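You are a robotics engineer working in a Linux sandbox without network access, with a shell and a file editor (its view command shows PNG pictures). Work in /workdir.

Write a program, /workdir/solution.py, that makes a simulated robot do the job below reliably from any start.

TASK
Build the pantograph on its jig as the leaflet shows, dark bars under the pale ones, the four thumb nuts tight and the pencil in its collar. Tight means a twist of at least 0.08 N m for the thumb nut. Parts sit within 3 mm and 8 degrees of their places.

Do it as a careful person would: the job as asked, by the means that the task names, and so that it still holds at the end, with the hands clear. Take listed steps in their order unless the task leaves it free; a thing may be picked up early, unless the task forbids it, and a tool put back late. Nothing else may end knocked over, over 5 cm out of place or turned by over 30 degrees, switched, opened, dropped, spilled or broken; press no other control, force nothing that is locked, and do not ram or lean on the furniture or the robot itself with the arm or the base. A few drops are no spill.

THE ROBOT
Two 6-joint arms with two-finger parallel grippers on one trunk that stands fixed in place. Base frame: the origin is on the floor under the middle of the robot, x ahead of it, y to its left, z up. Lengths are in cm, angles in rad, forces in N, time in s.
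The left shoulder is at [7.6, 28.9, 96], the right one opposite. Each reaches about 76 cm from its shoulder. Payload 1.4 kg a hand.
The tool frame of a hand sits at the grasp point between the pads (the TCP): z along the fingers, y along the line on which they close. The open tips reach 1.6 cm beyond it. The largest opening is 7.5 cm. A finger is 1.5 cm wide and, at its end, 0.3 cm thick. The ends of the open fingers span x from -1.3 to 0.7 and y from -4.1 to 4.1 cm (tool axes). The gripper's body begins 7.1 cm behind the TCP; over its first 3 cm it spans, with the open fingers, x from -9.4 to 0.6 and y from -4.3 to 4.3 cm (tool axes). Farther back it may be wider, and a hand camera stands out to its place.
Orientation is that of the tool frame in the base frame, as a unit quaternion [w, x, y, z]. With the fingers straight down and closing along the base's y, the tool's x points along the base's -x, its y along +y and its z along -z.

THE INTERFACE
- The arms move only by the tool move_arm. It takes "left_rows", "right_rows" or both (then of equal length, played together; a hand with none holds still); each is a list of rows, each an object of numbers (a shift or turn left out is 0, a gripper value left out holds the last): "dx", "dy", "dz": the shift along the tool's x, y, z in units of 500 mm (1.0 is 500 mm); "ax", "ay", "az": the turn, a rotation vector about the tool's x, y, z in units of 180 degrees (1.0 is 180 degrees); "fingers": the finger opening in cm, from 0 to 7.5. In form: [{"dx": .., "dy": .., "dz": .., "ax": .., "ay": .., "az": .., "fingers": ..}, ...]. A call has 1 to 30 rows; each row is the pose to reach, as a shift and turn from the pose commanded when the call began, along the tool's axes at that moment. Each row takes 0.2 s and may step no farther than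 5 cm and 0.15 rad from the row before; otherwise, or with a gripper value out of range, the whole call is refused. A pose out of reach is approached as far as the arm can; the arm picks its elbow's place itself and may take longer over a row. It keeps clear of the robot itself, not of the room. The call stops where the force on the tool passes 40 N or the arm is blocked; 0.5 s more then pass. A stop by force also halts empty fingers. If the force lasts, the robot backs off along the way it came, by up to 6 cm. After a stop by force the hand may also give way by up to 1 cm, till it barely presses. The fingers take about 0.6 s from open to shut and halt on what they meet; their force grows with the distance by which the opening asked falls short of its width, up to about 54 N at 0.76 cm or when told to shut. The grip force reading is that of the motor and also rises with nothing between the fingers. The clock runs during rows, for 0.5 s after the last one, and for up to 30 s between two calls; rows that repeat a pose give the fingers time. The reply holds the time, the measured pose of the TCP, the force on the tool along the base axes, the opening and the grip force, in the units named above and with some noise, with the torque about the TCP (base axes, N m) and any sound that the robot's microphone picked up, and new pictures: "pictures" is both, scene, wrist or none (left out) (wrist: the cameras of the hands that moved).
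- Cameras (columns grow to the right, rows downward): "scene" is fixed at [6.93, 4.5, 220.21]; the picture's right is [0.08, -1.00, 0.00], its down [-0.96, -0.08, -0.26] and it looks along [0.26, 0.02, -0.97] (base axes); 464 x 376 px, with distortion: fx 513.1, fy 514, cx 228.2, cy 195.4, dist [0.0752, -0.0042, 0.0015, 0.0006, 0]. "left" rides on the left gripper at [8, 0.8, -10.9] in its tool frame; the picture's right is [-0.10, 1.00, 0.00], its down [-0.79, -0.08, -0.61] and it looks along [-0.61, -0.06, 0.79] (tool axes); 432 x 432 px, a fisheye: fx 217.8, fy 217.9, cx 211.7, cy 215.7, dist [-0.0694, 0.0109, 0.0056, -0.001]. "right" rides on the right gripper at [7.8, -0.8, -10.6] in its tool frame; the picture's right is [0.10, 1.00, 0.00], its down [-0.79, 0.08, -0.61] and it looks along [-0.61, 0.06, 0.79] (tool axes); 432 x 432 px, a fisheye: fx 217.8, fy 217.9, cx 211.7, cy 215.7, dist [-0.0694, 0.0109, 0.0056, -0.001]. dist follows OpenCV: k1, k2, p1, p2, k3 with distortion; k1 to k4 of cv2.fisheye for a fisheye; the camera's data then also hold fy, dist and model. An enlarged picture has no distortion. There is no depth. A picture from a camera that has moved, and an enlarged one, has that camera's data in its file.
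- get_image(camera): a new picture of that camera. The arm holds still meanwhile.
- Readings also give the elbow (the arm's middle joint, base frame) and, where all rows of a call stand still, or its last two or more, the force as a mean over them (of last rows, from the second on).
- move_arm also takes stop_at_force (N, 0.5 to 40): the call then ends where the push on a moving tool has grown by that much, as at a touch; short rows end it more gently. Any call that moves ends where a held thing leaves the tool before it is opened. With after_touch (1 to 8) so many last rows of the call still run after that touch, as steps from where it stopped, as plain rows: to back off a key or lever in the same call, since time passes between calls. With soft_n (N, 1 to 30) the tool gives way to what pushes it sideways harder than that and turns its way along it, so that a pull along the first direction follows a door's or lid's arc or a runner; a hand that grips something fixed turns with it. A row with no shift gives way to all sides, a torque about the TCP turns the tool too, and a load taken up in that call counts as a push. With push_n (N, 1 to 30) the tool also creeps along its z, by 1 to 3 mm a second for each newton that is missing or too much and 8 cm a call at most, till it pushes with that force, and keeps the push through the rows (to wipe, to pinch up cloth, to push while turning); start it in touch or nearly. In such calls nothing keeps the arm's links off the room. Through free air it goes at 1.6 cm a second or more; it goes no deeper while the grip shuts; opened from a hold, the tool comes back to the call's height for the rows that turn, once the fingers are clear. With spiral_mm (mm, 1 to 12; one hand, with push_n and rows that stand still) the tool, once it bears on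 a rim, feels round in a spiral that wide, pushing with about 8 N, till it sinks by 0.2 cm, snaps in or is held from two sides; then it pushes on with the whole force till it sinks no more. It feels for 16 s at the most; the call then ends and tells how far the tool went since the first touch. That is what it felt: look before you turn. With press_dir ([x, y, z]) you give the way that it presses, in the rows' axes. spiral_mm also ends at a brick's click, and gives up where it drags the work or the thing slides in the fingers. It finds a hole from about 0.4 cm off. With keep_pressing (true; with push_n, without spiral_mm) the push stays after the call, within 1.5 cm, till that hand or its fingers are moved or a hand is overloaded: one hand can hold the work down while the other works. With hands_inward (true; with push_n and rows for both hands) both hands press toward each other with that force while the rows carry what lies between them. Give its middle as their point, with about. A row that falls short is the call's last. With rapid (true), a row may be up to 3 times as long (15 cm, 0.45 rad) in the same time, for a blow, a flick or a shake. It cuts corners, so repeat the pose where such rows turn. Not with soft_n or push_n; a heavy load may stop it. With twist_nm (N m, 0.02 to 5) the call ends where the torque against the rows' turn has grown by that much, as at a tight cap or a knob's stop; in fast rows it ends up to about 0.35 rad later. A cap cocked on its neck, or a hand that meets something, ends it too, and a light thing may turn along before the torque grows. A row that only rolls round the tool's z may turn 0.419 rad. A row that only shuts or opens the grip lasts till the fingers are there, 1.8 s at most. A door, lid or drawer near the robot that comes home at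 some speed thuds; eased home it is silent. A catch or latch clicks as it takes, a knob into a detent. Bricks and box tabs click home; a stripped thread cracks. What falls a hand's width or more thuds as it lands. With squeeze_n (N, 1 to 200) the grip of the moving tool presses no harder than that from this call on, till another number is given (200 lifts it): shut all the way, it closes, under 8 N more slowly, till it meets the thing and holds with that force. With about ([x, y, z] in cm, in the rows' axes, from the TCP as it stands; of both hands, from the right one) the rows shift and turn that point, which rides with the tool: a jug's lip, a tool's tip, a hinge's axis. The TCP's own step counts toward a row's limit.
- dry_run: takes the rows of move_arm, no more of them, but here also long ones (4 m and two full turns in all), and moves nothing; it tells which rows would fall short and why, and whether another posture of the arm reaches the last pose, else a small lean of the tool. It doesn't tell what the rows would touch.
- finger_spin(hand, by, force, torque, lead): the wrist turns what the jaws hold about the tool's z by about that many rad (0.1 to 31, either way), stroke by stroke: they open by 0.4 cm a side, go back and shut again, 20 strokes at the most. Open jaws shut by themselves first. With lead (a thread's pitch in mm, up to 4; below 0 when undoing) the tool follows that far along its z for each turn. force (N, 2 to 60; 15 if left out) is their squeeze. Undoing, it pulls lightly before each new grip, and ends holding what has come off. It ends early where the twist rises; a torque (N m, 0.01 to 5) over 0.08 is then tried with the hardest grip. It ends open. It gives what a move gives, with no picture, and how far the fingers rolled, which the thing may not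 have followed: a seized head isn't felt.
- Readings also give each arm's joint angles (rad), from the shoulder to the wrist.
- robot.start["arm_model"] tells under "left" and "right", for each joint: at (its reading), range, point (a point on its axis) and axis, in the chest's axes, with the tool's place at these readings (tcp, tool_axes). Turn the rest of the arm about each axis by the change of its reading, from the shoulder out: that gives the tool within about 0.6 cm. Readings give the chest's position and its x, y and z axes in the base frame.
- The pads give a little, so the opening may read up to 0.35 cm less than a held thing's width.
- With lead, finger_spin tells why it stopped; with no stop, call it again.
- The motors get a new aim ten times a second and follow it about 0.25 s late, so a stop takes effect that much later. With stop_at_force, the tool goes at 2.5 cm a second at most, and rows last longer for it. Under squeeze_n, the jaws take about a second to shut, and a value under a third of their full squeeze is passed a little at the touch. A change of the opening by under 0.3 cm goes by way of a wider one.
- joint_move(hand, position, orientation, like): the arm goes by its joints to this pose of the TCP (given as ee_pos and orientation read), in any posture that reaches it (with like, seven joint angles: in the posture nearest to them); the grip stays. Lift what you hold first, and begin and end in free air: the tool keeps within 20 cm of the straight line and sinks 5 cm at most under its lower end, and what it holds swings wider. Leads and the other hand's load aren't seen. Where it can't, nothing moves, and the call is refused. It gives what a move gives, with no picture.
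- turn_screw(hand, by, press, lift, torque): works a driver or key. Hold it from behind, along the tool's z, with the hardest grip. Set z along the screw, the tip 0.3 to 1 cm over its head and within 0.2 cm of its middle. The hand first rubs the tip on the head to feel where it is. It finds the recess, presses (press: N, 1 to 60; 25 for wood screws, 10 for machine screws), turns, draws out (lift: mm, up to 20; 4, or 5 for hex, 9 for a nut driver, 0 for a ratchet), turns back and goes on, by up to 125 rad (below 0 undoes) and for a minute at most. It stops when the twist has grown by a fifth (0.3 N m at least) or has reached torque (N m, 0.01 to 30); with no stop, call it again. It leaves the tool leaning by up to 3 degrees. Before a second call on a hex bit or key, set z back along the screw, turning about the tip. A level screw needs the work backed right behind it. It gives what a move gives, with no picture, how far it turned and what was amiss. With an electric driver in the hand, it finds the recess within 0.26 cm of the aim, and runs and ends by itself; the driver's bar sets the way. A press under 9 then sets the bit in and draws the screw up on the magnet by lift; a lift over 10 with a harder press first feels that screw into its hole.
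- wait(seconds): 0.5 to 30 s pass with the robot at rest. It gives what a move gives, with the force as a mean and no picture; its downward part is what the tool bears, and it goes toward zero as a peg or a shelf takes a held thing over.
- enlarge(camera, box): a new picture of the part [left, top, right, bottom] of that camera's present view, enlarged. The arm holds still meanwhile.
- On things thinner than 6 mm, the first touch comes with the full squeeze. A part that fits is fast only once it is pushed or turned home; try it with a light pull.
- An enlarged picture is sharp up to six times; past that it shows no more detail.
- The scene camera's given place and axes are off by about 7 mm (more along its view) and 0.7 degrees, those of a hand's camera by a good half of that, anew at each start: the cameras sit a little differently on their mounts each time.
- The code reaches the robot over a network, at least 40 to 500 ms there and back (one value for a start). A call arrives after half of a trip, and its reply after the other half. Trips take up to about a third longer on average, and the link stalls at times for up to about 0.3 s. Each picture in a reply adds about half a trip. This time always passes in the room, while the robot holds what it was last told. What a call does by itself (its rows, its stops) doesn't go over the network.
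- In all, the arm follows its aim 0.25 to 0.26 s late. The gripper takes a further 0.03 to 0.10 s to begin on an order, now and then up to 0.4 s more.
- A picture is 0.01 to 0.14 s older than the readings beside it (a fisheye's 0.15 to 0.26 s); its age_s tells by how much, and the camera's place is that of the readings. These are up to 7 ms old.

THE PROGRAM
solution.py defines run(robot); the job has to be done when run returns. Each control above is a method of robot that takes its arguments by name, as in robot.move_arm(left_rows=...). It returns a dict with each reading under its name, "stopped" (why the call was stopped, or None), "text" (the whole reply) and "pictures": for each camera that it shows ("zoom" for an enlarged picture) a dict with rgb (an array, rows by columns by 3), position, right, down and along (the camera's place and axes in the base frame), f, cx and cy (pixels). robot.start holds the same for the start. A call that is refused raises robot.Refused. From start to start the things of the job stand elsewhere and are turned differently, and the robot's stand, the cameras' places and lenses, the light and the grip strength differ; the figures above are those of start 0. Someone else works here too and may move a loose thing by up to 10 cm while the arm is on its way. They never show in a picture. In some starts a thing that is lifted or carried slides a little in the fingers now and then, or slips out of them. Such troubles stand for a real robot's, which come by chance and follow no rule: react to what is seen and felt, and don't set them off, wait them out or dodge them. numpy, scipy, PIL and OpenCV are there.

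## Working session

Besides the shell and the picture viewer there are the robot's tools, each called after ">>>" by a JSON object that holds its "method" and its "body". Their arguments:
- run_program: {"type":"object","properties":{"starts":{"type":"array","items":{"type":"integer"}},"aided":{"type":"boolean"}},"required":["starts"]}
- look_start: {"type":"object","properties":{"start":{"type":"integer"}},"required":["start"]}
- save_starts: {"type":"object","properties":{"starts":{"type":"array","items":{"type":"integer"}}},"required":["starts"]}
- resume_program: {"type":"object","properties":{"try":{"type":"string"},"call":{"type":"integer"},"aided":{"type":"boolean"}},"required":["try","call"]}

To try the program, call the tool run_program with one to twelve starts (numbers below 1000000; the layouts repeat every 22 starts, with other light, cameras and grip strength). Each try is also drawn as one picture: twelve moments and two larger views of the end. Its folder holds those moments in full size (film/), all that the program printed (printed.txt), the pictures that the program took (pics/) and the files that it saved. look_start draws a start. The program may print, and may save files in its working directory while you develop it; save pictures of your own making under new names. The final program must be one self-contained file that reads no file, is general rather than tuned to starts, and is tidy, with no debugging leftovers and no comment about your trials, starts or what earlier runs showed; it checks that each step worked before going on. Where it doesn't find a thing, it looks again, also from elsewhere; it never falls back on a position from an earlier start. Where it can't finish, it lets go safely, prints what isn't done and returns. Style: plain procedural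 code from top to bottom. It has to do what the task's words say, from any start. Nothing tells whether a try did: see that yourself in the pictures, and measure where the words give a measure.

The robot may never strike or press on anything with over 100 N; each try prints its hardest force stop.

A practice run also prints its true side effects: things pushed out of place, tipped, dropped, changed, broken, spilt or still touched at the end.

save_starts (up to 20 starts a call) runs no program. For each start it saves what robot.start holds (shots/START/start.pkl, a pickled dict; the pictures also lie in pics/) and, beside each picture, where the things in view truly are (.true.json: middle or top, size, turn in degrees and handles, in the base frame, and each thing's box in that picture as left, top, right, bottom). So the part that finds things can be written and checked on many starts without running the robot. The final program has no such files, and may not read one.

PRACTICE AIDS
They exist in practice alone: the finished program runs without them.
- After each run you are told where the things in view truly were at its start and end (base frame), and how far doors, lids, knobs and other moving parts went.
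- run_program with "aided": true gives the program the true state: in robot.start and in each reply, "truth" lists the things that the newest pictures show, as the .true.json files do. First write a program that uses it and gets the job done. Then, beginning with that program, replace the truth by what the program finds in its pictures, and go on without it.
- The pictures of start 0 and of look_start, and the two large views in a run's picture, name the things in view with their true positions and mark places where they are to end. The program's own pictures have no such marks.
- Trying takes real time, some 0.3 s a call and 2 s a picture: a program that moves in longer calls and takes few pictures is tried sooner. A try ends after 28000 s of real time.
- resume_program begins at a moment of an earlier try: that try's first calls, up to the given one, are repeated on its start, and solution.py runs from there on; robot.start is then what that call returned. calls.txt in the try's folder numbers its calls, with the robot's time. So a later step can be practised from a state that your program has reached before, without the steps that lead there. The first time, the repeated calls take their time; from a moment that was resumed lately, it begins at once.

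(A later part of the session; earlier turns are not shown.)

>>> {"method": "run_program", "body": {"starts": [0], "aided": true}}

```text
start 0: the program ran to its end; ended at 8 s after 15 calls; force stops 0; side effects: none; picture: runs/004_start0/film.png
truly, at the start (base frame, cm): pantograph jig middle [45.7, -3.0, 76.5], turned -90.0 degrees; pivot post middle [61.1, -36.0, 76.3], turned 0.0 degrees; pivot post middle [27.4, -21.7, 76.3], turned -33.0 degrees; pivot post middle [61.8, -16.8, 76.3], turned 169.0 degrees; pivot post middle [42.0, -26.7, 76.3], turned -129.0 degrees; long dark bar middle [39.1, 29.3, 75.7], turned 10.0 degrees; short dark bar middle [37.5, 39.2, 75.7], turned 10.0 degrees; short pale bar middle [40.0, 24.4, 75.7], turned 10.0 degrees; long pale bar middle [38.3, 34.3, 76.4], turned 10.0 degrees; red pencil stub middle [59.7, -26.3, 78.7], turned 117.0 degrees; thumb nut middle [30.1, -8.2, 74.7], turned 99.0 degrees; thumb nut middle [33.5, -25.4, 74.7], turned -172.0 degrees; thumb nut middle [48.8, -29.0, 74.7], turned -79.0 degrees; thumb nut middle [30.0, -2.9, 74.7], turned -134.0 degrees; bar rest middle [38.7, 31.8, 74.7], turned -80.0 degrees
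truly, at the end (base frame, cm): pantograph jig middle [45.7, -3.0, 76.5], turned -90.0 degrees; pivot post middle [61.1, -36.0, 76.3], turned 0.0 degrees; pivot post middle [27.4, -21.7, 76.3], turned -33.0 degrees; pivot post middle [61.8, -16.8, 76.3], turned 169.0 degrees; pivot post middle [42.0, -26.7, 76.3], turned -129.0 degrees; long dark bar middle [39.1, 29.3, 75.7], turned 10.0 degrees; short dark bar middle [37.5, 39.2, 75.7], turned 10.0 degrees; short pale bar middle [40.0, 24.4, 75.7], turned 10.0 degrees; long pale bar middle [38.3, 34.3, 76.4], turned 10.0 degrees; red pencil stub middle [59.7, -26.3, 78.7], turned 117.0 degrees; thumb nut middle [30.1, -8.2, 74.7], turned 99.0 degrees; thumb nut middle [33.5, -25.4, 74.7], turned -172.0 degrees; thumb nut middle [48.8, -29.0, 74.7], turned -79.0 degrees; thumb nut middle [30.0, -2.9, 74.7], turned -134.0 degrees; bar rest middle [38.7, 31.8, 74.7], turned -80.0 degrees
[0.1042, 0.9945, 0.0073]), 'down': array([ 0.7803, -0.0863,  0.6195]), 'along': array([ 0.6167, -0.0589, -0.785 ]), 'f': 859.4, 'cx': 653.5, 'cy': 712.6, 'age_s': 0.262, 'rgb': (432, 432, 3)}
3.09 times; it has an f, cx and cy of its own {'position': array([ 24.28,   9.93, 106.76]), 'right': array([0.1042, 0.9945, 0.0073]), 'down': array([ 0.7803, -0.0863,  0.6195]), 'along': array([ 0.6167, -0.0589, -0.785 ]), 'f': 673.5, 'cx': 1027.3, 'cy': 663.5, 'age_s': 0.241, 'rgb': (432, 432, 3)}
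[{'name': 'pantograph jig', 'centre': [45.7, -3.0, 76.5], 'size': [37.0, 23.0, 4.9], 'yaw': -90.0, 'tilt': 0, 'foot_top_z': [74.0, 78.9]}, {'name': 'pivot post', 'centre': [61.1, -36.0, 76.3], 'size': [1.6, 1.6, 4.6], 'yaw': 0.0, 'tilt': 0, 'foot_top_z': [74.0, 78.5]}, {'name': 'pivot post', 'centre': [27.4, -21.7, 76.3], 'size': [1.6, 1.6, 4.6], 'yaw': -33.0, 'tilt': 0, 'foot_top_z': [74.0, 78.5]}, {'name': 'pivot post', 'centre': [61.8, -16.8, 76.3], 'size': [1.6, 1.6, 4.6], 'yaw': 169.0, 'tilt': 0, 'foot_top_z': [74.0, 78.5]}, {'name': 'pivot post', 'centre': [42.0, -26.7, 76.3], 'size': [1.6, 1.6, 4.6], 'yaw': -129.0, 'tilt': 0, 'foot_top_z': [74.0, 78.5]}, {'name': 'long dark bar', 'centre': [39.1, 29.3, 75.7], 'size': [24.9, 2.0, 0.6], 'yaw': 10.0, 'tilt': 0, 'foot_top_z': [75.4, 76.0]}, {'name': 'short dark bar', 'centre': [37.5, 39.2, 75.7], 'size': [13.7, 2.0, 0.6], 'yaw': 10.0, 'tilt': 0, 'foot_top_z': [75.4, 76.0]}, {'name': 'short pale bar', 'centre': [40.0, 24.4, 75.7], 'size': [13.7, 2.0, 0.6], 'yaw': 10.0, 'tilt': 0, 'foot_top_z': [75.4, 76.0]}, {'name': 'long pale bar', 'centre': [38.3, 34.3, 76.4], 'size': [24.9, 2.0, 2.0], 'yaw': 10.0, 'tilt': 0, 'foot_top_z': [75.4, 77.4]}, {'name': 'red pencil stub', 'centre': [59.7, -26.3, 78.7], 'size': [0.8, 0.8, 8.5], 'yaw': 117.0, 'tilt': 1, 'foot_top_z': [74.5, 83.0]}, {'name': 'thumb nut', 'centre': [30.1, -8.2, 74.7], 'size': [2.2, 2.2, 1.4], 'yaw': 99.0, 'tilt': 0, 'foot_top_z': [74.0, 75.4]}, {'name': 'thumb nut', 'centre': [33.5, -25.4, 74.7], 'size': [2.2, 2.2, 1.4], 'yaw': -172.0, 'tilt': 0, 'foot_top_z': [74.0, 75.4]}, {'name': 'thumb nut', 'centre': [48.8, -29.0, 74.7], 'size': [2.2, 2.2, 1.4], 'yaw': -79.0, 'tilt': 0, 'foot_top_z': [74.0, 75.4]}, {'name': 'thumb nut', 'centre': [30.0, -2.9, 74.7], 'size':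 [2.2, 2.2, 1.4], 'yaw': -134.0, 'tilt': 0, 'foot_top_z': [74.0, 75.4]}, {'name': 'bar rest', 'centre': [38.7, 31.8, 74.7], 'size': [19.0, 9.2, 1.4], 'yaw': -80.0, 'tilt': 0, 'foot_top_z': [74.0, 75.4]}]
```

```bash
cd /workdir && ls runs/004_start0 runs/004_start0/pics; cut -c1-330 runs/004_start0/printed.txt | sed -n 14,40p; cat runs/004_start0/calls.txt; cat > mont.py <<'EOF'
import sys
from PIL import Image, ImageDraw
# usage: mont.py out cols scale files...
out=sys.argv[1]; cols=int(sys.argv[2]); sc=float(sys.argv[3]); fs=sys.argv[4:]
ims=[Image.open(f).convert('RGB') for f in fs]
ims=[i.resize((int(i.width*sc),int(i.height*sc)),Image.LANCZOS) for i in ims]
w=max(i.width for i in ims); h=max(i.height for i in ims)
rows=(len(ims)+cols-1)//cols
W=Image.new('RGB',(w*cols,h*rows))
d=ImageDraw.Draw(W)
for k,i in enumerate(ims):
    W.paste(i,((k%cols)*w,(k//cols)*h)); d.text(((k%cols)*w+2,(k//cols)*h+2),fs[k].split('/')[-1],fill=(0,255,255))
W.save(out)
EOF
python3 mont.py tmp/a.png 2 2 $(ls runs/004_start0/pics/*zoom*.png | sed -n 2,5p);  python3 mont.py tmp/b.png 4 1.1 $(ls runs/004_start0/pics/*zoom*.png | sed -n 6,15p)
```

```text
runs/004_start0:
calls.txt
film
film.png
pics
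printed.txt
solution.py

runs/004_start0/pics:
000_left.json
000_left.png
000_right.json
000_right.png
000_scene.json
000_scene.png
001_zoom.json
001_zoom.png
002_zoom.json
002_zoom.png
003_zoom.json
003_zoom.png
004_zoom.json
004_zoom.png
005_zoom.json
005_zoom.png
006_zoom.json
006_zoom.png
007_zoom.json
007_zoom.png
008_zoom.json
008_zoom.png
009_zoom.json
009_zoom.png
010_zoom.json
010_zoom.png
011_zoom.json
011_zoom.png
013_zoom.json
013_zoom.png
014_zoom.json
014_zoom.png
015_zoom.json
015_zoom.png
016_zoom.json
016_zoom.png
{'name': 'thumb nut', 'centre': [30.0, -2.9, 74.7], 'size': [2.2, 2.2, 1.4], 'yaw': -134.0, 'tilt': 0, 'foot_top_z': [74.0, 75.4]}
{'name': 'bar rest', 'centre': [38.7, 31.8, 74.7], 'size': [19.0, 9.2, 1.4], 'yaw': -80.0, 'tilt': 0, 'foot_top_z': [74.0, 75.4]}
<class 'list'>
['Refused', 'start']
2.75 times; it has an f, cx and cy of its own {'position': array([  6.93,   4.5 , 220.21]), 'right': array([ 0.0798, -0.9968,  0.    ]), 'down': array([-0.9626, -0.0771, -0.2596]), 'along': array([ 0.2588,  0.0207, -0.9657]), 'f': 1410.4, 'cx': 36.1, 'cy': 491.1, 'age_s': 0.106, 'rgb': (380, 464, 3)}
5.48 times; it has an f, cx and cy of its own {'position': array([  6.93,   4.5 , 220.21]), 'right': array([ 0.0798, -0.9968,  0.    ]), 'down': array([-0.9626, -0.0771, -0.2596]), 'along': array([ 0.2588,  0.0207, -0.9657]), 'f': 2811.4, 'cx': 72.1, 'cy': 900.0, 'age_s': 0.079, 'rgb': (380, 464, 3)}
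5.52 times; it has an f, cx and cy of its own {'position': array([  6.93,   4.5 , 220.21]), 'right': array([ 0.0798, -0.9968,  0.    ]), 'down': array([-0.9626, -0.0771, -0.2596]), 'along': array([ 0.2588,  0.0207, -0.9657]), 'f': 2830.6, 'cx': -366.1, 'cy': 875.8, 'age_s': 0.088, 'rgb': (380, 464, 3)}
5.47 times; it has an f, cx and cy of its own {'position': array([  6.93,   4.5 , 220.21]), 'right': array([ 0.0798, -0.9968,  0.    ]), 'down': array([-0.9626, -0.0771, -0.2596]), 'along': array([ 0.2588,  0.0207, -0.9657]), 'f': 2805.9, 'cx': 88.6, 'cy': 682.1, 'age_s': 0.104, 'rgb': (380, 464, 3)}
5.51 times; it has an f, cx and cy of its own {'position': array([  6.93,   4.5 , 220.21]), 'right': array([ 0.0798, -0.9968,  0.    ]), 'down': array([-0.9626, -0.0771, -0.2596]), 'along': array([ 0.2588,  0.0207, -0.9657]), 'f': 2827.8, 'cx': -339.4, 'cy': 657.6, 'age_s': 0.086, 'rgb': (380, 464, 3)}
4.01 times; it has an f, cx and cy of its own {'position': array([  6.93,   4.5 , 220.21]), 'right': array([ 0.0798, -0.9968,  0.    ]), 'down': array([-0.9626, -0.0771, -0.2596]), 'along': array([ 0.2588,  0.0207, -0.9657]), 'f': 2057.8, 'cx': -35.1, 'cy': 181.8, 'age_s': 0.079, 'rgb': (380, 464, 3)}
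4.76 times; it has an f, cx and cy of its own {'position': array([  6.93,   4.5 , 220.21]), 'right': array([ 0.0798, -0.9968,  0.    ]), 'down': array([-0.9626, -0.0771, -0.2596]), 'along': array([ 0.2588,  0.0207, -0.9657]), 'f': 2443.9, 'cx': 626.8, 'cy': 144.6, 'age_s': 0.091, 'rgb': (380, 464, 3)}
5.23 times; it has an f, cx and cy of its own {'position': array([  6.93,   4.5 , 220.21]), 'right': array([ 0.0798, -0.9968,  0.    ]), 'down': array([-0.9626, -0.0771, -0.2596]), 'along': array([ 0.2588,  0.0207, -0.9657]), 'f': 2681.0, 'cx': -400.5, 'cy': 322.3, 'age_s': 0.097, 'rgb': (380, 464, 3)}
10.33 times; it has an f, cx and cy of its own {'position': array([  6.93,   4.5 , 220.21]), 'right': array([ 0.0798, -0.9968,  0.    ]), 'down': array([-0.9626, -0.0771, -0.2596]), 'along': array([ 0.2588,  0.0207, -0.9657]), 'f': 5298.3, 'cx': -224.4, 'cy': -397.2, 'age_s': 0.083, 'rgb': (380, 464, 3)}
9.57 times; it has an f, cx and cy of its own {'position': array([  6.93,   4.5 , 220.21]), 'right': array([ 0.0798, -0.9968,  0.    ]), 'down': array([-0.9626, -0.0771, -0.2596]), 'along': array([ 0.2588,  0.0207, -0.9657]), 'f': 4908.0, 'cx': -951.3, 'cy': 99.1, 'age_s': 0.092, 'rgb': (380, 464, 3)}
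0.90 times; it has an f, cx and cy of its own {'position': array([ 24.28,   9.93, 106.76]), 'right': array([0.1042, 0.9945, 0.0073]), 'down': array([ 0.7803, -0.0863,  0.6195]), 'along': array([ 0.6167, -0.0589, -0.785 ]), 'f': 195.7, 'cx': 12.1, 'cy': 419.5, 'age_s': 0.255, 'rgb': (432, 432, 3)}
1.82 times; it has an f, cx and cy of its own {'position': array([ 24.28,   9.93, 106.76]), 'right': array([0.1042, 0.9945, 0.0073]), 'down': array([ 0.7803, -0.0863,  0.6195]), 'along': array([ 0.6167, -0.0589, -0.785 ]), 'f': 395.5, 'cx': 287.9, 'cy': 304.8, 'age_s': 0.247, 'rgb': (432, 432, 3)}
7.40 times; it has an f, cx and cy of its own {'position': array([ 24.28,   9.93, 106.76]), 'right': array([0.1042, 0.9945, 0.0073]), 'down': array([ 0.7803, -0.0863,  0.6195]), 'along': array([ 0.6167, -0.0589, -0.785 ]), 'f': 1611.6, 'cx': -26.1, 'cy': 669.7, 'age_s': 0.256, 'rgb': (432, 432, 3)}
3.95 times; it has an f, cx and cy of its own {'position': array([ 24.28,   9.93, 106.76]), 'right': array([0.1042, 0.9945, 0.0073]), 'down': array([ 0.7803, -0.0863,  0.6195]), 'along': array([ 0.6167, -0.0589, -0.785 ]), 'f': 859.4, 'cx': 653.5, 'cy': 712.6, 'age_s': 0.262, 'rgb': (432, 432, 3)}
3.09 times; it has an f, cx and cy of its own {'position': array([ 24.28,   9.93, 106.76]), 'right': array([0.1042, 0.9945, 0.0073]), 'down': array([ 0.7803, -0.0863,  0.6195]), 'along': array([ 0.6167, -0.0589, -0.785 ]), 'f': 673.5, 'cx': 1027.3, 'cy': 663.5, 'age_s': 0.241, 'rgb': (432, 432, 3)}
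[{'name': 'pantograph jig', 'centre': [45.7, -3.0, 76.5], 'size': [37.0, 23.0, 4.9], 'yaw': -90.0, 'tilt': 0, 'foot_top_z': [74.0, 78.9]}, {'name': 'pivot post', 'centre': [61.1, -36.0, 76.3], 'size': [1.6, 1.6, 4.6], 'yaw': 0.0, 'tilt': 0, 'foot_top_z': [74.0, 78.5]}, {'name': 'pivot post', 'centre': [27.4, -21.7, 76.3], 'size'
1 0.2 s enlarge
2 0.8 s enlarge
3 1.3 s enlarge
4 1.8 s enlarge
5 2.4 s enlarge
6 2.9 s enlarge
7 3.4 s enlarge
8 3.9 s enlarge
9 4.5 s enlarge
10 5.0 s enlarge
11 5.5 s enlarge
12 6.1 s enlarge
13 6.7 s enlarge
14 7.2 s enlarge
15 7.8 s enlarge
```

View /workdir/tmp/a.png

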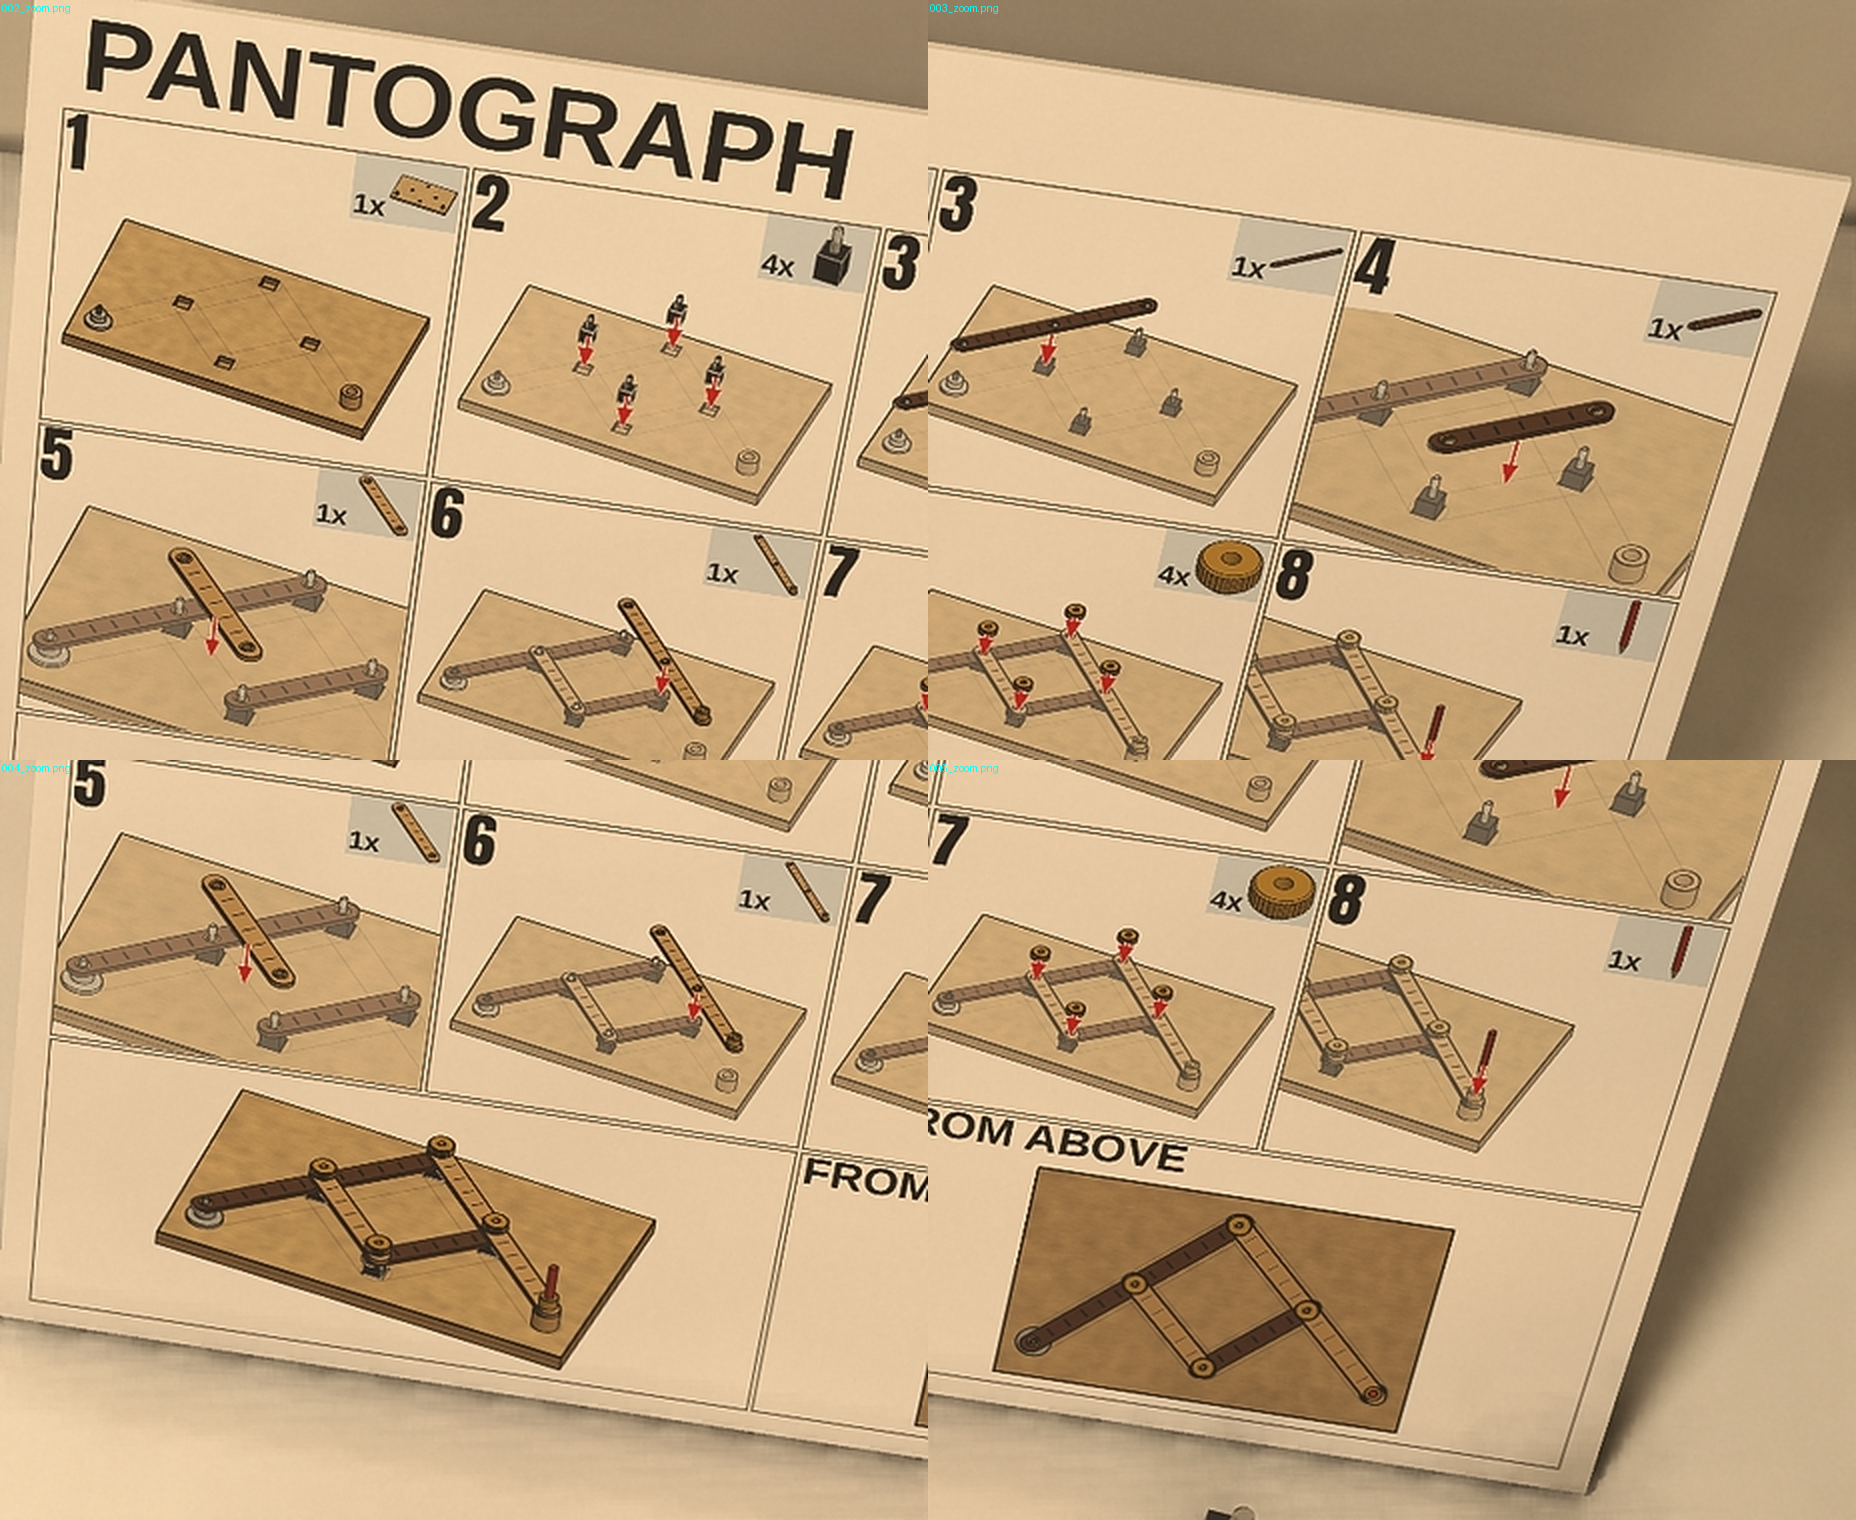

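View /workdir/tmp/b.png

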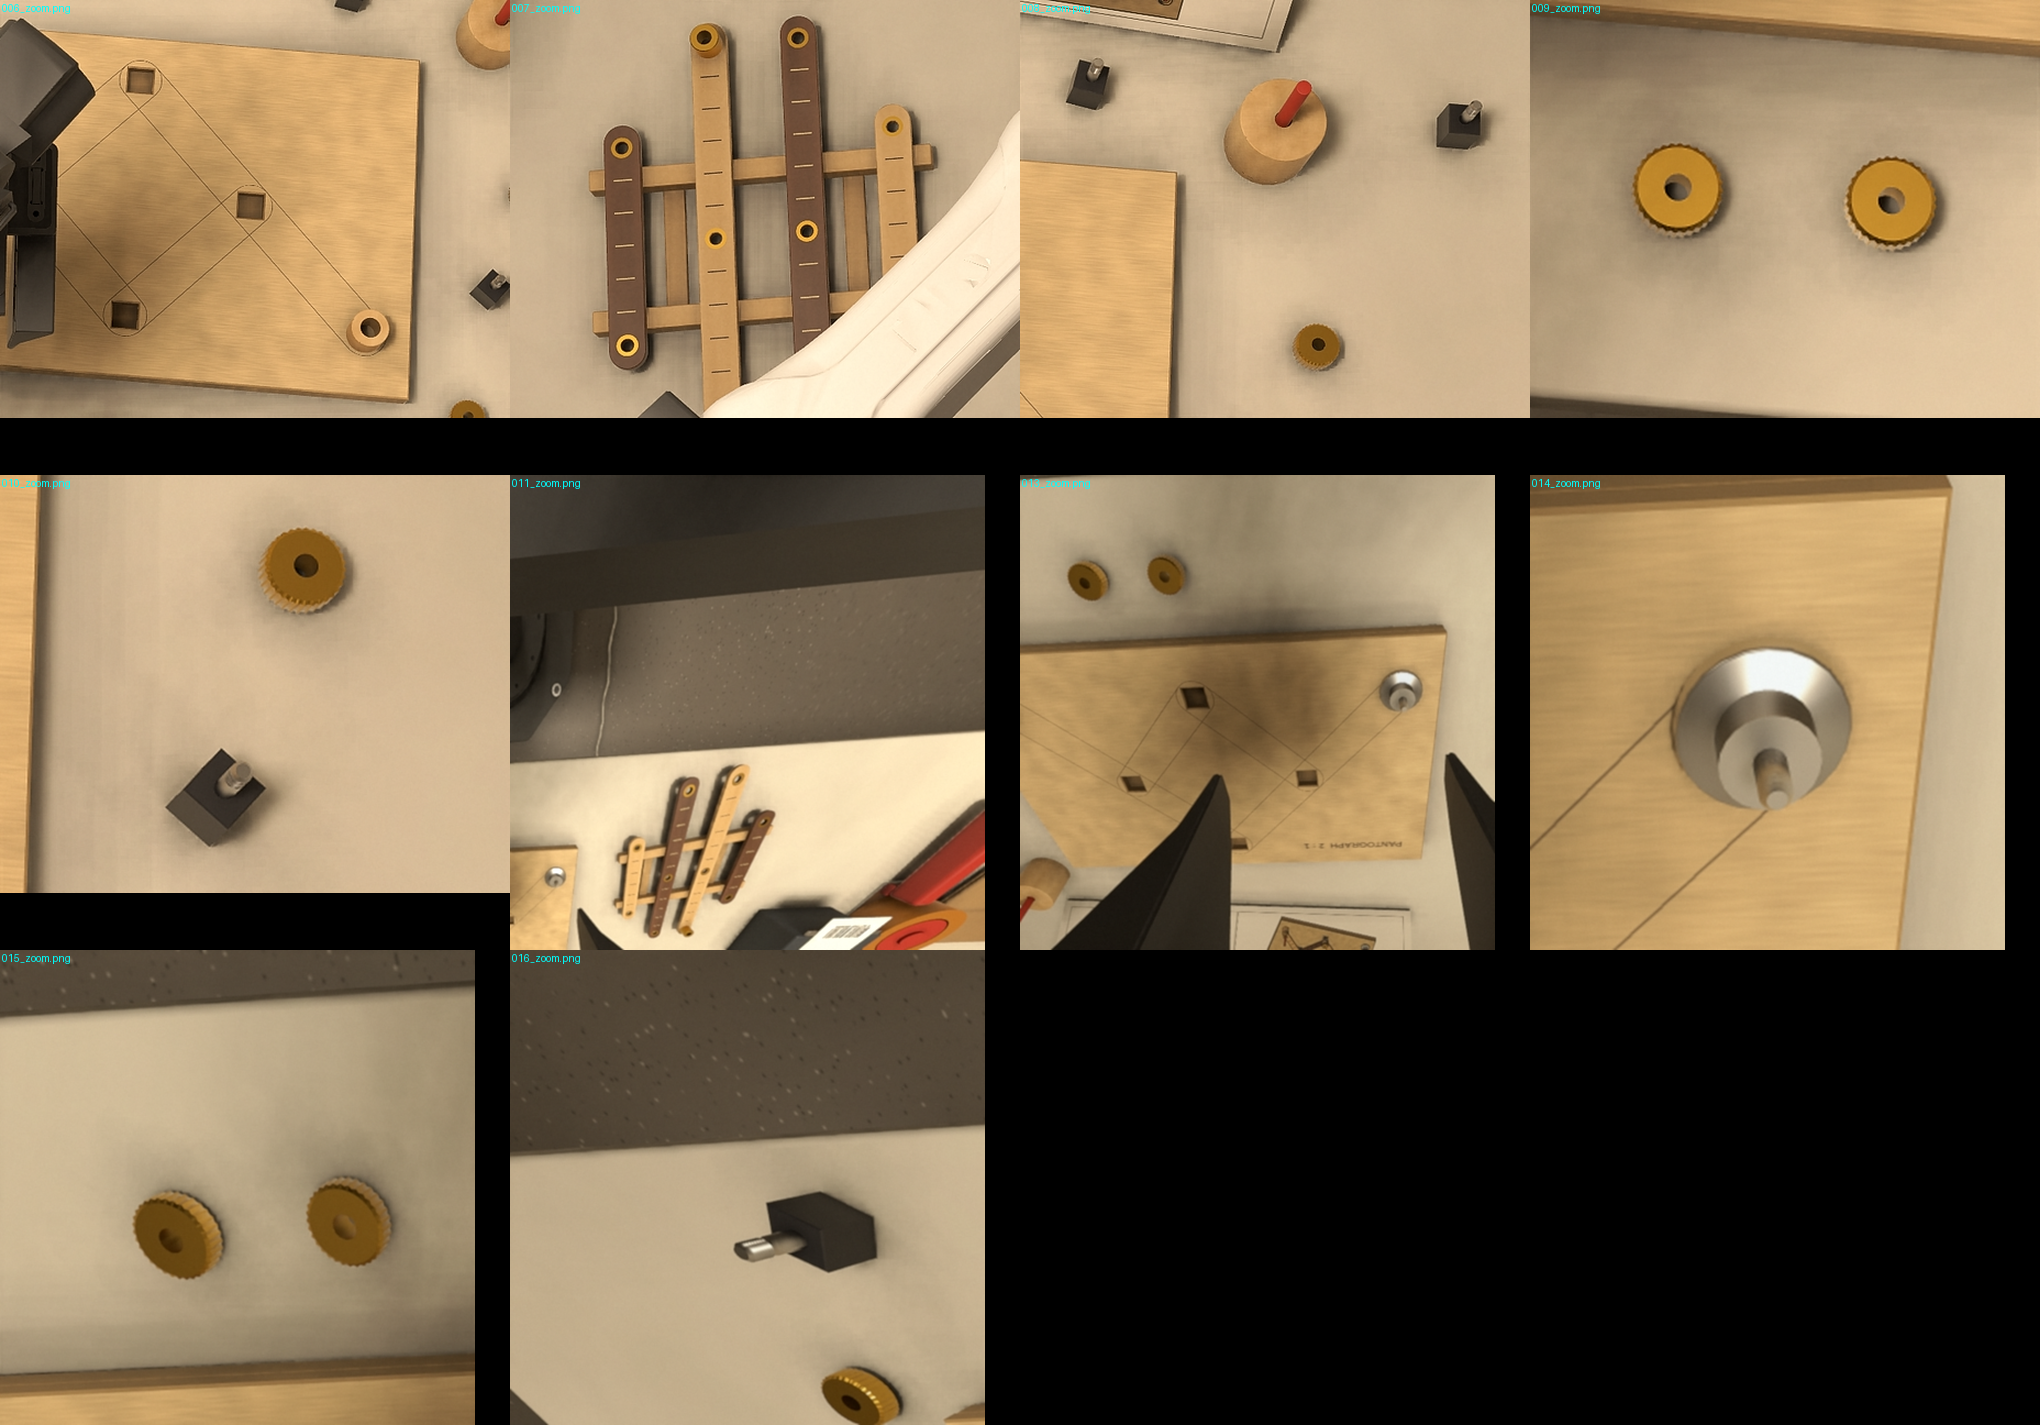

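```bash
cd /workdir && cat > geo.py <<'EOF'
import numpy as np, cv2, json, pickle
from scipy.spatial.transform import Rotation as Rot
def pose(R,p):
    T=np.eye(4); T[:3,:3]=R; T[:3,3]=p; return T
def rz(a): return Rot.from_rotvec([0,0,a]).as_matrix()
def apply(T,P): return np.asarray(P,float)@T[:3,:3].T+T[:3,3]
inv=np.linalg.inv
def cam_pose(pic):
    R=np.array([pic['right'],pic['down'],pic['along']],float).T
    return pose(Rot.from_matrix(R).as_matrix(),pic['position'])
def project(pic,P):
    P=np.asarray(P,float); x,y,z=P[...,0],P[...,1],P[...,2]
    m=pic.get('model')
    if m=='fisheye':
        r=np.hypot(x,y)+1e-12; th=np.arctan2(r,z); k=pic['dist']; t2=th*th
        s=th*(1+t2*(k[0]+t2*(k[1]+t2*(k[2]+t2*k[3]))))/r
        a,b=x*s,y*s
    else:
        z=np.maximum(z,1e-3); a,b=x/z,y/z
        if m=='radial':
            k=pic['dist']; r2=a*a+b*b; s=1+r2*(k[0]+r2*(k[1]+r2*k[4]))
            a,b=a*s+2*k[2]*a*b+k[3]*(r2+2*a*a), b*s+k[2]*(r2+2*b*b)+2*k[3]*a*b
    return np.stack([pic['f']*a+pic['cx'],pic.get('fy',pic['f'])*b+pic['cy']],-1)
def rays(pic,uv):
    uv=np.asarray(uv,float); a=(uv[...,0]-pic['cx'])/pic['f']; b=(uv[...,1]-pic['cy'])/pic.get('fy',pic['f'])
    m=pic.get('model')
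    if m=='fisheye':
        rd=np.hypot(a,b)+1e-12; th=rd.copy(); k=pic['dist']
        for _ in range(12):
            t2=th*th; th=rd/(1+t2*(k[0]+t2*(k[1]+t2*(k[2]+t2*k[3]))))
        return np.stack([a/rd*np.sin(th),b/rd*np.sin(th),np.cos(th)],-1)
    if m=='radial':
        k=pic['dist']; x,y=a.copy(),b.copy()
        for _ in range(10):
            r2=x*x+y*y; s=1+r2*(k[0]+r2*(k[1]+r2*k[4]))
            x,y=(a-2*k[2]*x*y-k[3]*(r2+2*x*x))/s,(b-k[2]*(r2+2*y*y)-2*k[3]*x*y)/s
        a,b=x,y
    d=np.stack([a,b,np.ones_like(a)],-1); return d/np.linalg.norm(d,axis=-1,keepdims=True)
def load(path):
    path=path.replace('.png','').replace('.json','')
    pic=json.load(open(path+'.json')); pic['rgb']=cv2.imread(path+'.png')[...,::-1].copy(); return pic
def save(path,rgb): cv2.imwrite(path,np.ascontiguousarray(np.clip(rgb,0,255).astype(np.uint8)[...,::-1]))
def rectify(pic,Tco,xs,ys,z):
    X,Y=np.meshgrid(xs,ys); uv=project(pic,apply(Tco,np.stack([X,Y,np.full_like(X,z)],-1))).astype(np.float32)
    return cv2.remap(pic['rgb'],uv[...,0],uv[...,1],cv2.INTER_CUBIC)
def tile(ims,cols):
    h=max(i.shape[0] for i in ims); w=max(i.shape[1] for i in ims); rows=(len(ims)+cols-1)//cols
    W=np.zeros((h*rows,w*cols,3),np.uint8)
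    for k,i in enumerate(ims):
        if i.ndim==2: i=np.dstack([i]*3)
        W[(k//cols)*h:(k//cols)*h+i.shape[0],(k%cols)*w:(k%cols)*w+i.shape[1]]=np.clip(i,0,255)
    return W
EOF
python3 -c "
from geo import *
ims=[]
for i in [1,2,3,5,6,7,9,10,11,12,13,14,15,16,17,20]:
    s=pickle.load(open(f'shots/{i}/start.pkl','rb')); pic=s['pictures']['scene']
    j=[t for t in json.load(open(f'shots/{i}/pics/000_scene.true.json'))['things'] if 'jig' in t['name']][0]
    T=pose(rz(np.radians(j['yaw'])),[*j['centre'][:2],74])
    ims.append(rectify(pic,inv(cam_pose(pic))@T,np.arange(-22,22,.1),np.arange(15,-15,-.1),1.8))
save('tmp/a.png',tile(ims,4))
for i in range(22):
    s=pickle.load(open(f'shots/{i}/start.pkl','rb')); p=s['pictures']
    print(i,p['scene']['position'],p['scene']['f'],p['scene'].get('model'),p['scene']['rgb'].shape,'L',p['left']['f'],p['left']['cx'],p['left']['cy'],p['left']['dist'],p['right']['f'],s['left_ee_pos'],s['right_ee_pos'],s['chest position'])
    for h in ('left','right'):
        q=s[h+'_orientation']; T=pose(Rot.from_quat(q[1:]+q[:1]).as_matrix(),s[h+'_ee_pos']); M=inv(T)@cam_pose(p[h]); print('      ',h,M[:3,3].round(2),M[:3,2].round(3),end='')
    print([ (t['name'],t['centre']) for t in json.load(open(f'shots/{i}/pics/000_scene.true.json'))['things'] if not any(k in t['name'] for k in ('jig','post','nut','bar','pencil'))])
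"
```

```text
0 [  6.93   4.5  220.21] 513.1 radial (376, 464, 3) L 217.8 211.7 215.7 [-0.0694  0.0109  0.0056 -0.001 ] 217.8 [32.4, 9.13, 95.9] [24.11, -48.62, 100.13] [0.02, -0.0, 95.99]
       left [  8.06   0.8  -10.93] [-0.611 -0.059  0.79 ]       right [  7.84  -0.81 -10.56] [-0.61  0.06  0.79][]
1 [ 31.2  111.35 152.06] 513.1 radial (376, 464, 3) L 217.8 211.7 215.7 [-0.0694  0.0109  0.0056 -0.001 ] 217.8 [32.54, 8.67, 95.93] [29.68, -25.95, 101.43] [0.01, -0.0, 96.01]
       left [  8.01   0.83 -10.95] [-0.609 -0.06   0.791]       right [  8.03  -0.74 -10.88] [-0.608  0.059  0.792][]
2 [ 26.38 -77.09 158.27] 360.0 radial (376, 464, 3) L 217.8 211.7 215.7 [-0.0694  0.0109  0.0056 -0.001 ] 217.8 [30.69, 37.42, 95.64] [18.31, -52.23, 102.07] [0.01, 0.01, 95.99]
       left [  7.96   0.79 -10.96] [-0.609 -0.057  0.791]       right [  7.98  -0.72 -10.86] [-0.609  0.062  0.791][('address label', [59.2, 34.5, 81.5]), ('red tape gun', [56.1, 48.2, 76.9])]
3 [ 16.25  77.13 134.78] 397.4 radial (376, 464, 3) L 217.8 211.7 215.7 [-0.0694  0.0109  0.0056 -0.001 ] 217.8 [27.28, 2.98, 98.66] [32.36, -22.45, 100.85] [-0.0, -0.01, 96.0]
       left [  8.04   0.74 -10.93] [-0.61  -0.059  0.79 ]       right [  8.04  -0.87 -10.85] [-0.61   0.059  0.79 ][]
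4 [  16.52 -138.52  192.78] 513.1 radial (376, 464, 3) L 217.8 211.7 215.7 [-0.0694  0.0109  0.0056 -0.001 ] 217.8 [26.35, 5.95, 96.21] [22.72, -50.28, 95.7] [0.02, -0.0, 96.0]
       left [  8.01   0.82 -10.94] [-0.61  -0.059  0.79 ]       right [  8.05  -0.78 -10.89] [-0.61  0.06  0.79][]
5 [-23.17 -33.77 152.35] 419.3 radial (376, 464, 3) L 217.8 211.7 215.7 [-0.0694  0.0109  0.0056 -0.001 ] 217.8 [27.85, 34.33, 98.03] [30.81, -37.37, 95.37] [0.01, -0.0, 96.0]
       left [  8.08   0.83 -10.92] [-0.609 -0.058  0.791]       right [  8.11  -0.78 -10.86] [-0.61   0.059  0.79 ][]
6 [ 33.3  -67.28 162.32] 423.0 radial (376, 464, 3) L 217.8 211.7 215.7 [-0.0694  0.0109  0.0056 -0.001 ] 217.8 [31.49, 11.46, 95.87] [24.4, -48.42, 98.94] [-0.0, 0.01, 96.0]
       left [  7.97   0.77 -10.95] [-0.61 -0.06  0.79]       right [  7.95  -0.8  -10.91] [-0.609  0.06   0.791][]
7 [ -7.94 -68.16 184.96] 513.1 radial (376, 464, 3) L 217.8 211.7 215.7 [-0.0694  0.0109  0.0056 -0.001 ] 217.8 [26.4, 5.91, 96.3] [30.37, -25.16, 95.95] [-0.0, -0.0, 96.01]
       left [  8.03   0.85 -10.93] [-0.61  -0.059  0.79 ]       right [  8.1   -0.79 -10.86] [-0.61   0.062  0.79 ][]
8 [ -5.68 116.34 170.51] 513.1 radial (376, 464, 3) L 217.8 211.7 215.7 [-0.0694  0.0109  0.0056 -0.001 ] 217.8 [30.97, 42.61, 95.96] [31.33, -35.76, 95.59] [-0.01, -0.0, 96.02]
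       left [  8.05   0.72 -10.95] [-0.61  -0.059  0.791]       right [  7.96  -0.89 -10.86] [-0.609  0.06   0.791][]
9 [  5.4   -2.32 181.58] 488.7 radial (376, 464, 3) L 217.8 211.7 215.7 [-0.0694  0.0109  0.0056 -0.001 ] 217.8 [32.31, 9.27, 95.89] [22.34, -50.76, 95.64] [0.03, 0.0, 96.0]
       left [  7.98   0.75 -10.96] [-0.612 -0.061  0.788]       right [  7.96  -0.74 -10.86] [-0.612  0.058  0.788][]
10 [ 19.28 -26.51 182.27] 408.3 radial (376, 464, 3) L 217.8 211.7 215.7 [-0.0694  0.0109  0.0056 -0.001 ] 217.8 [29.04, 41.19, 95.67] [22.27, -50.7, 100.26] [-0.01, 0.01, 95.99]
       left [  7.99   0.87 -10.96] [-0.608 -0.06   0.792]       right [  8.08  -0.7  -10.83] [-0.609  0.061  0.791][('address label', [49.2, 54.5, 81.5])]
11 [ 21.59  91.73 110.58] 471.7 radial (376, 464, 3) L 217.8 211.7 215.7 [-0.0694  0.0109  0.0056 -0.001 ] 217.8 [32.15, 9.78, 96.02] [30.24, -54.51, 95.92] [-0.01, 0.0, 95.99]
       left [  8.05   0.79 -10.92] [-0.61  -0.061  0.79 ]       right [  7.94  -0.76 -10.88] [-0.608  0.059  0.792][]
12 [  8.41 -93.05 183.07] 503.5 radial (376, 464, 3) L 217.8 211.7 215.7 [-0.0694  0.0109  0.0056 -0.001 ] 217.8 [31.08, 35.96, 95.77] [28.67, -32.19, 95.94] [0.0, 0.01, 96.0]
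       left [  8.02   0.85 -10.94] [-0.61  -0.059  0.79 ]       right [  8.08  -0.78 -10.88] [-0.609  0.062  0.791][('address label', [54.2, 39.5, 81.5]), ('label feeder', [56.8, 39.5, 77.7])]
13 [ 22.21 -75.96 154.22] 401.2 radial (376, 464, 3) L 217.8 211.7 215.7 [-0.0694  0.0109  0.0056 -0.001 ] 217.8 [27.06, 3.08, 96.2] [18.84, -52.88, 102.6] [0.0, 0.0, 96.0]
       left [  7.96   0.77 -10.93] [-0.611 -0.061  0.789]       right [  7.95  -0.7  -10.89] [-0.609  0.058  0.791][]
14 [ 16.9   68.02 144.76] 358.9 radial (376, 464, 3) L 217.8 211.7 215.7 [-0.0694  0.0109  0.0056 -0.001 ] 217.8 [26.75, 5.06, 99.86] [24.2, -48.78, 98.4] [0.0, -0.0, 95.99]
       left [  7.92   0.71 -10.85] [-0.609 -0.059  0.791]       right [  7.83  -0.84 -10.72] [-0.609  0.059  0.791][]
15 [-12.91 -53.27 195.75] 508.2 radial (376, 464, 3) L 217.8 211.7 215.7 [-0.0694  0.0109  0.0056 -0.001 ] 217.8 [29.82, 15.18, 100.88] [26.5, -45.55, 95.75] [0.02, 0.01, 95.99]
       left [  7.97   0.79 -10.93] [-0.61 -0.06  0.79]       right [  8.01  -0.74 -10.81] [-0.61   0.058  0.79 ][]
16 [ 31.42  53.61 166.44] 381.4 radial (376, 464, 3) L 217.8 211.7 215.7 [-0.0694  0.0109  0.0056 -0.001 ] 217.8 [29.71, 40.14, 95.5] [25.34, -58.66, 95.93] [-0.0, -0.02, 96.0]
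       left [  8.     0.78 -10.96] [-0.61  -0.059  0.79 ]       right [  8.06  -0.74 -10.9 ] [-0.609  0.06   0.79 ][('address label', [59.2, 49.5, 81.5]), ('label feeder', [61.8, 49.5, 77.7])]
17 [ 17.17 -59.53 169.71] 407.9 radial (376, 464, 3) L 217.8 211.7 215.7 [-0.0694  0.0109  0.0056 -0.001 ] 217.8 [29.83, 40.14, 95.9] [20.68, -50.44, 102.11] [-0.0, -0.0, 95.99]
       left [  8.08   0.79 -10.91] [-0.61  -0.059  0.79 ]       right [  8.06  -0.82 -10.84] [-0.609  0.06   0.791][('address label', [59.2, 44.5, 81.5])]
18 [  8.38 -76.56 141.76] 460.0 radial (376, 464, 3) L 217.8 211.7 215.7 [-0.0694  0.0109  0.0056 -0.001 ] 217.8 [29.04, 41.2, 95.88] [31.43, -23.95, 95.85] [0.01, 0.0, 96.02]
       left [  7.99   0.73 -10.95] [-0.608 -0.058  0.792]       right [  7.95  -0.76 -10.88] [-0.61  0.06  0.79][('address label', [54.2, 54.5, 81.5])]
19 [  2.34  72.71 186.82] 502.7 radial (376, 464, 3) L 217.8 211.7 215.7 [-0.0694  0.0109  0.0056 -0.001 ] 217.8 [29.22, 40.76, 98.08] [26.49, -58.0, 96.05] [-0.0, 0.0, 96.01]
       left [  7.97   0.8  -10.95] [-0.608 -0.06   0.792]       right [  7.99  -0.73 -10.88] [-0.61   0.059  0.79 ][('address label', [54.2, 54.5, 81.5])]
20 [  5.01  97.   141.53] 405.1 radial (376, 464, 3) L 217.8 211.7 215.7 [-0.0694  0.0109  0.0056 -0.001 ] 217.8 [32.87, 36.06, 100.45] [26.84, 1.81, 96.06] [-0.01, -0.01, 95.99]
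       left [  8.01   0.8  -10.97] [-0.608 -0.061  0.792]       right [  8.02  -0.82 -10.87] [-0.608  0.058  0.792][]
21 [  1.35 -61.92 191.43] 513.1 radial (376, 464, 3) L 217.8 211.7 215.7 [-0.0694  0.0109  0.0056 -0.001 ] 217.8 [30.35, 13.52, 95.94] [30.93, -12.11, 95.99] [0.01, -0.0, 96.0]
       left [  7.98   0.84 -10.94] [-0.609 -0.059  0.791]       right [  8.04  -0.7  -10.83] [-0.609  0.06   0.791][]
```

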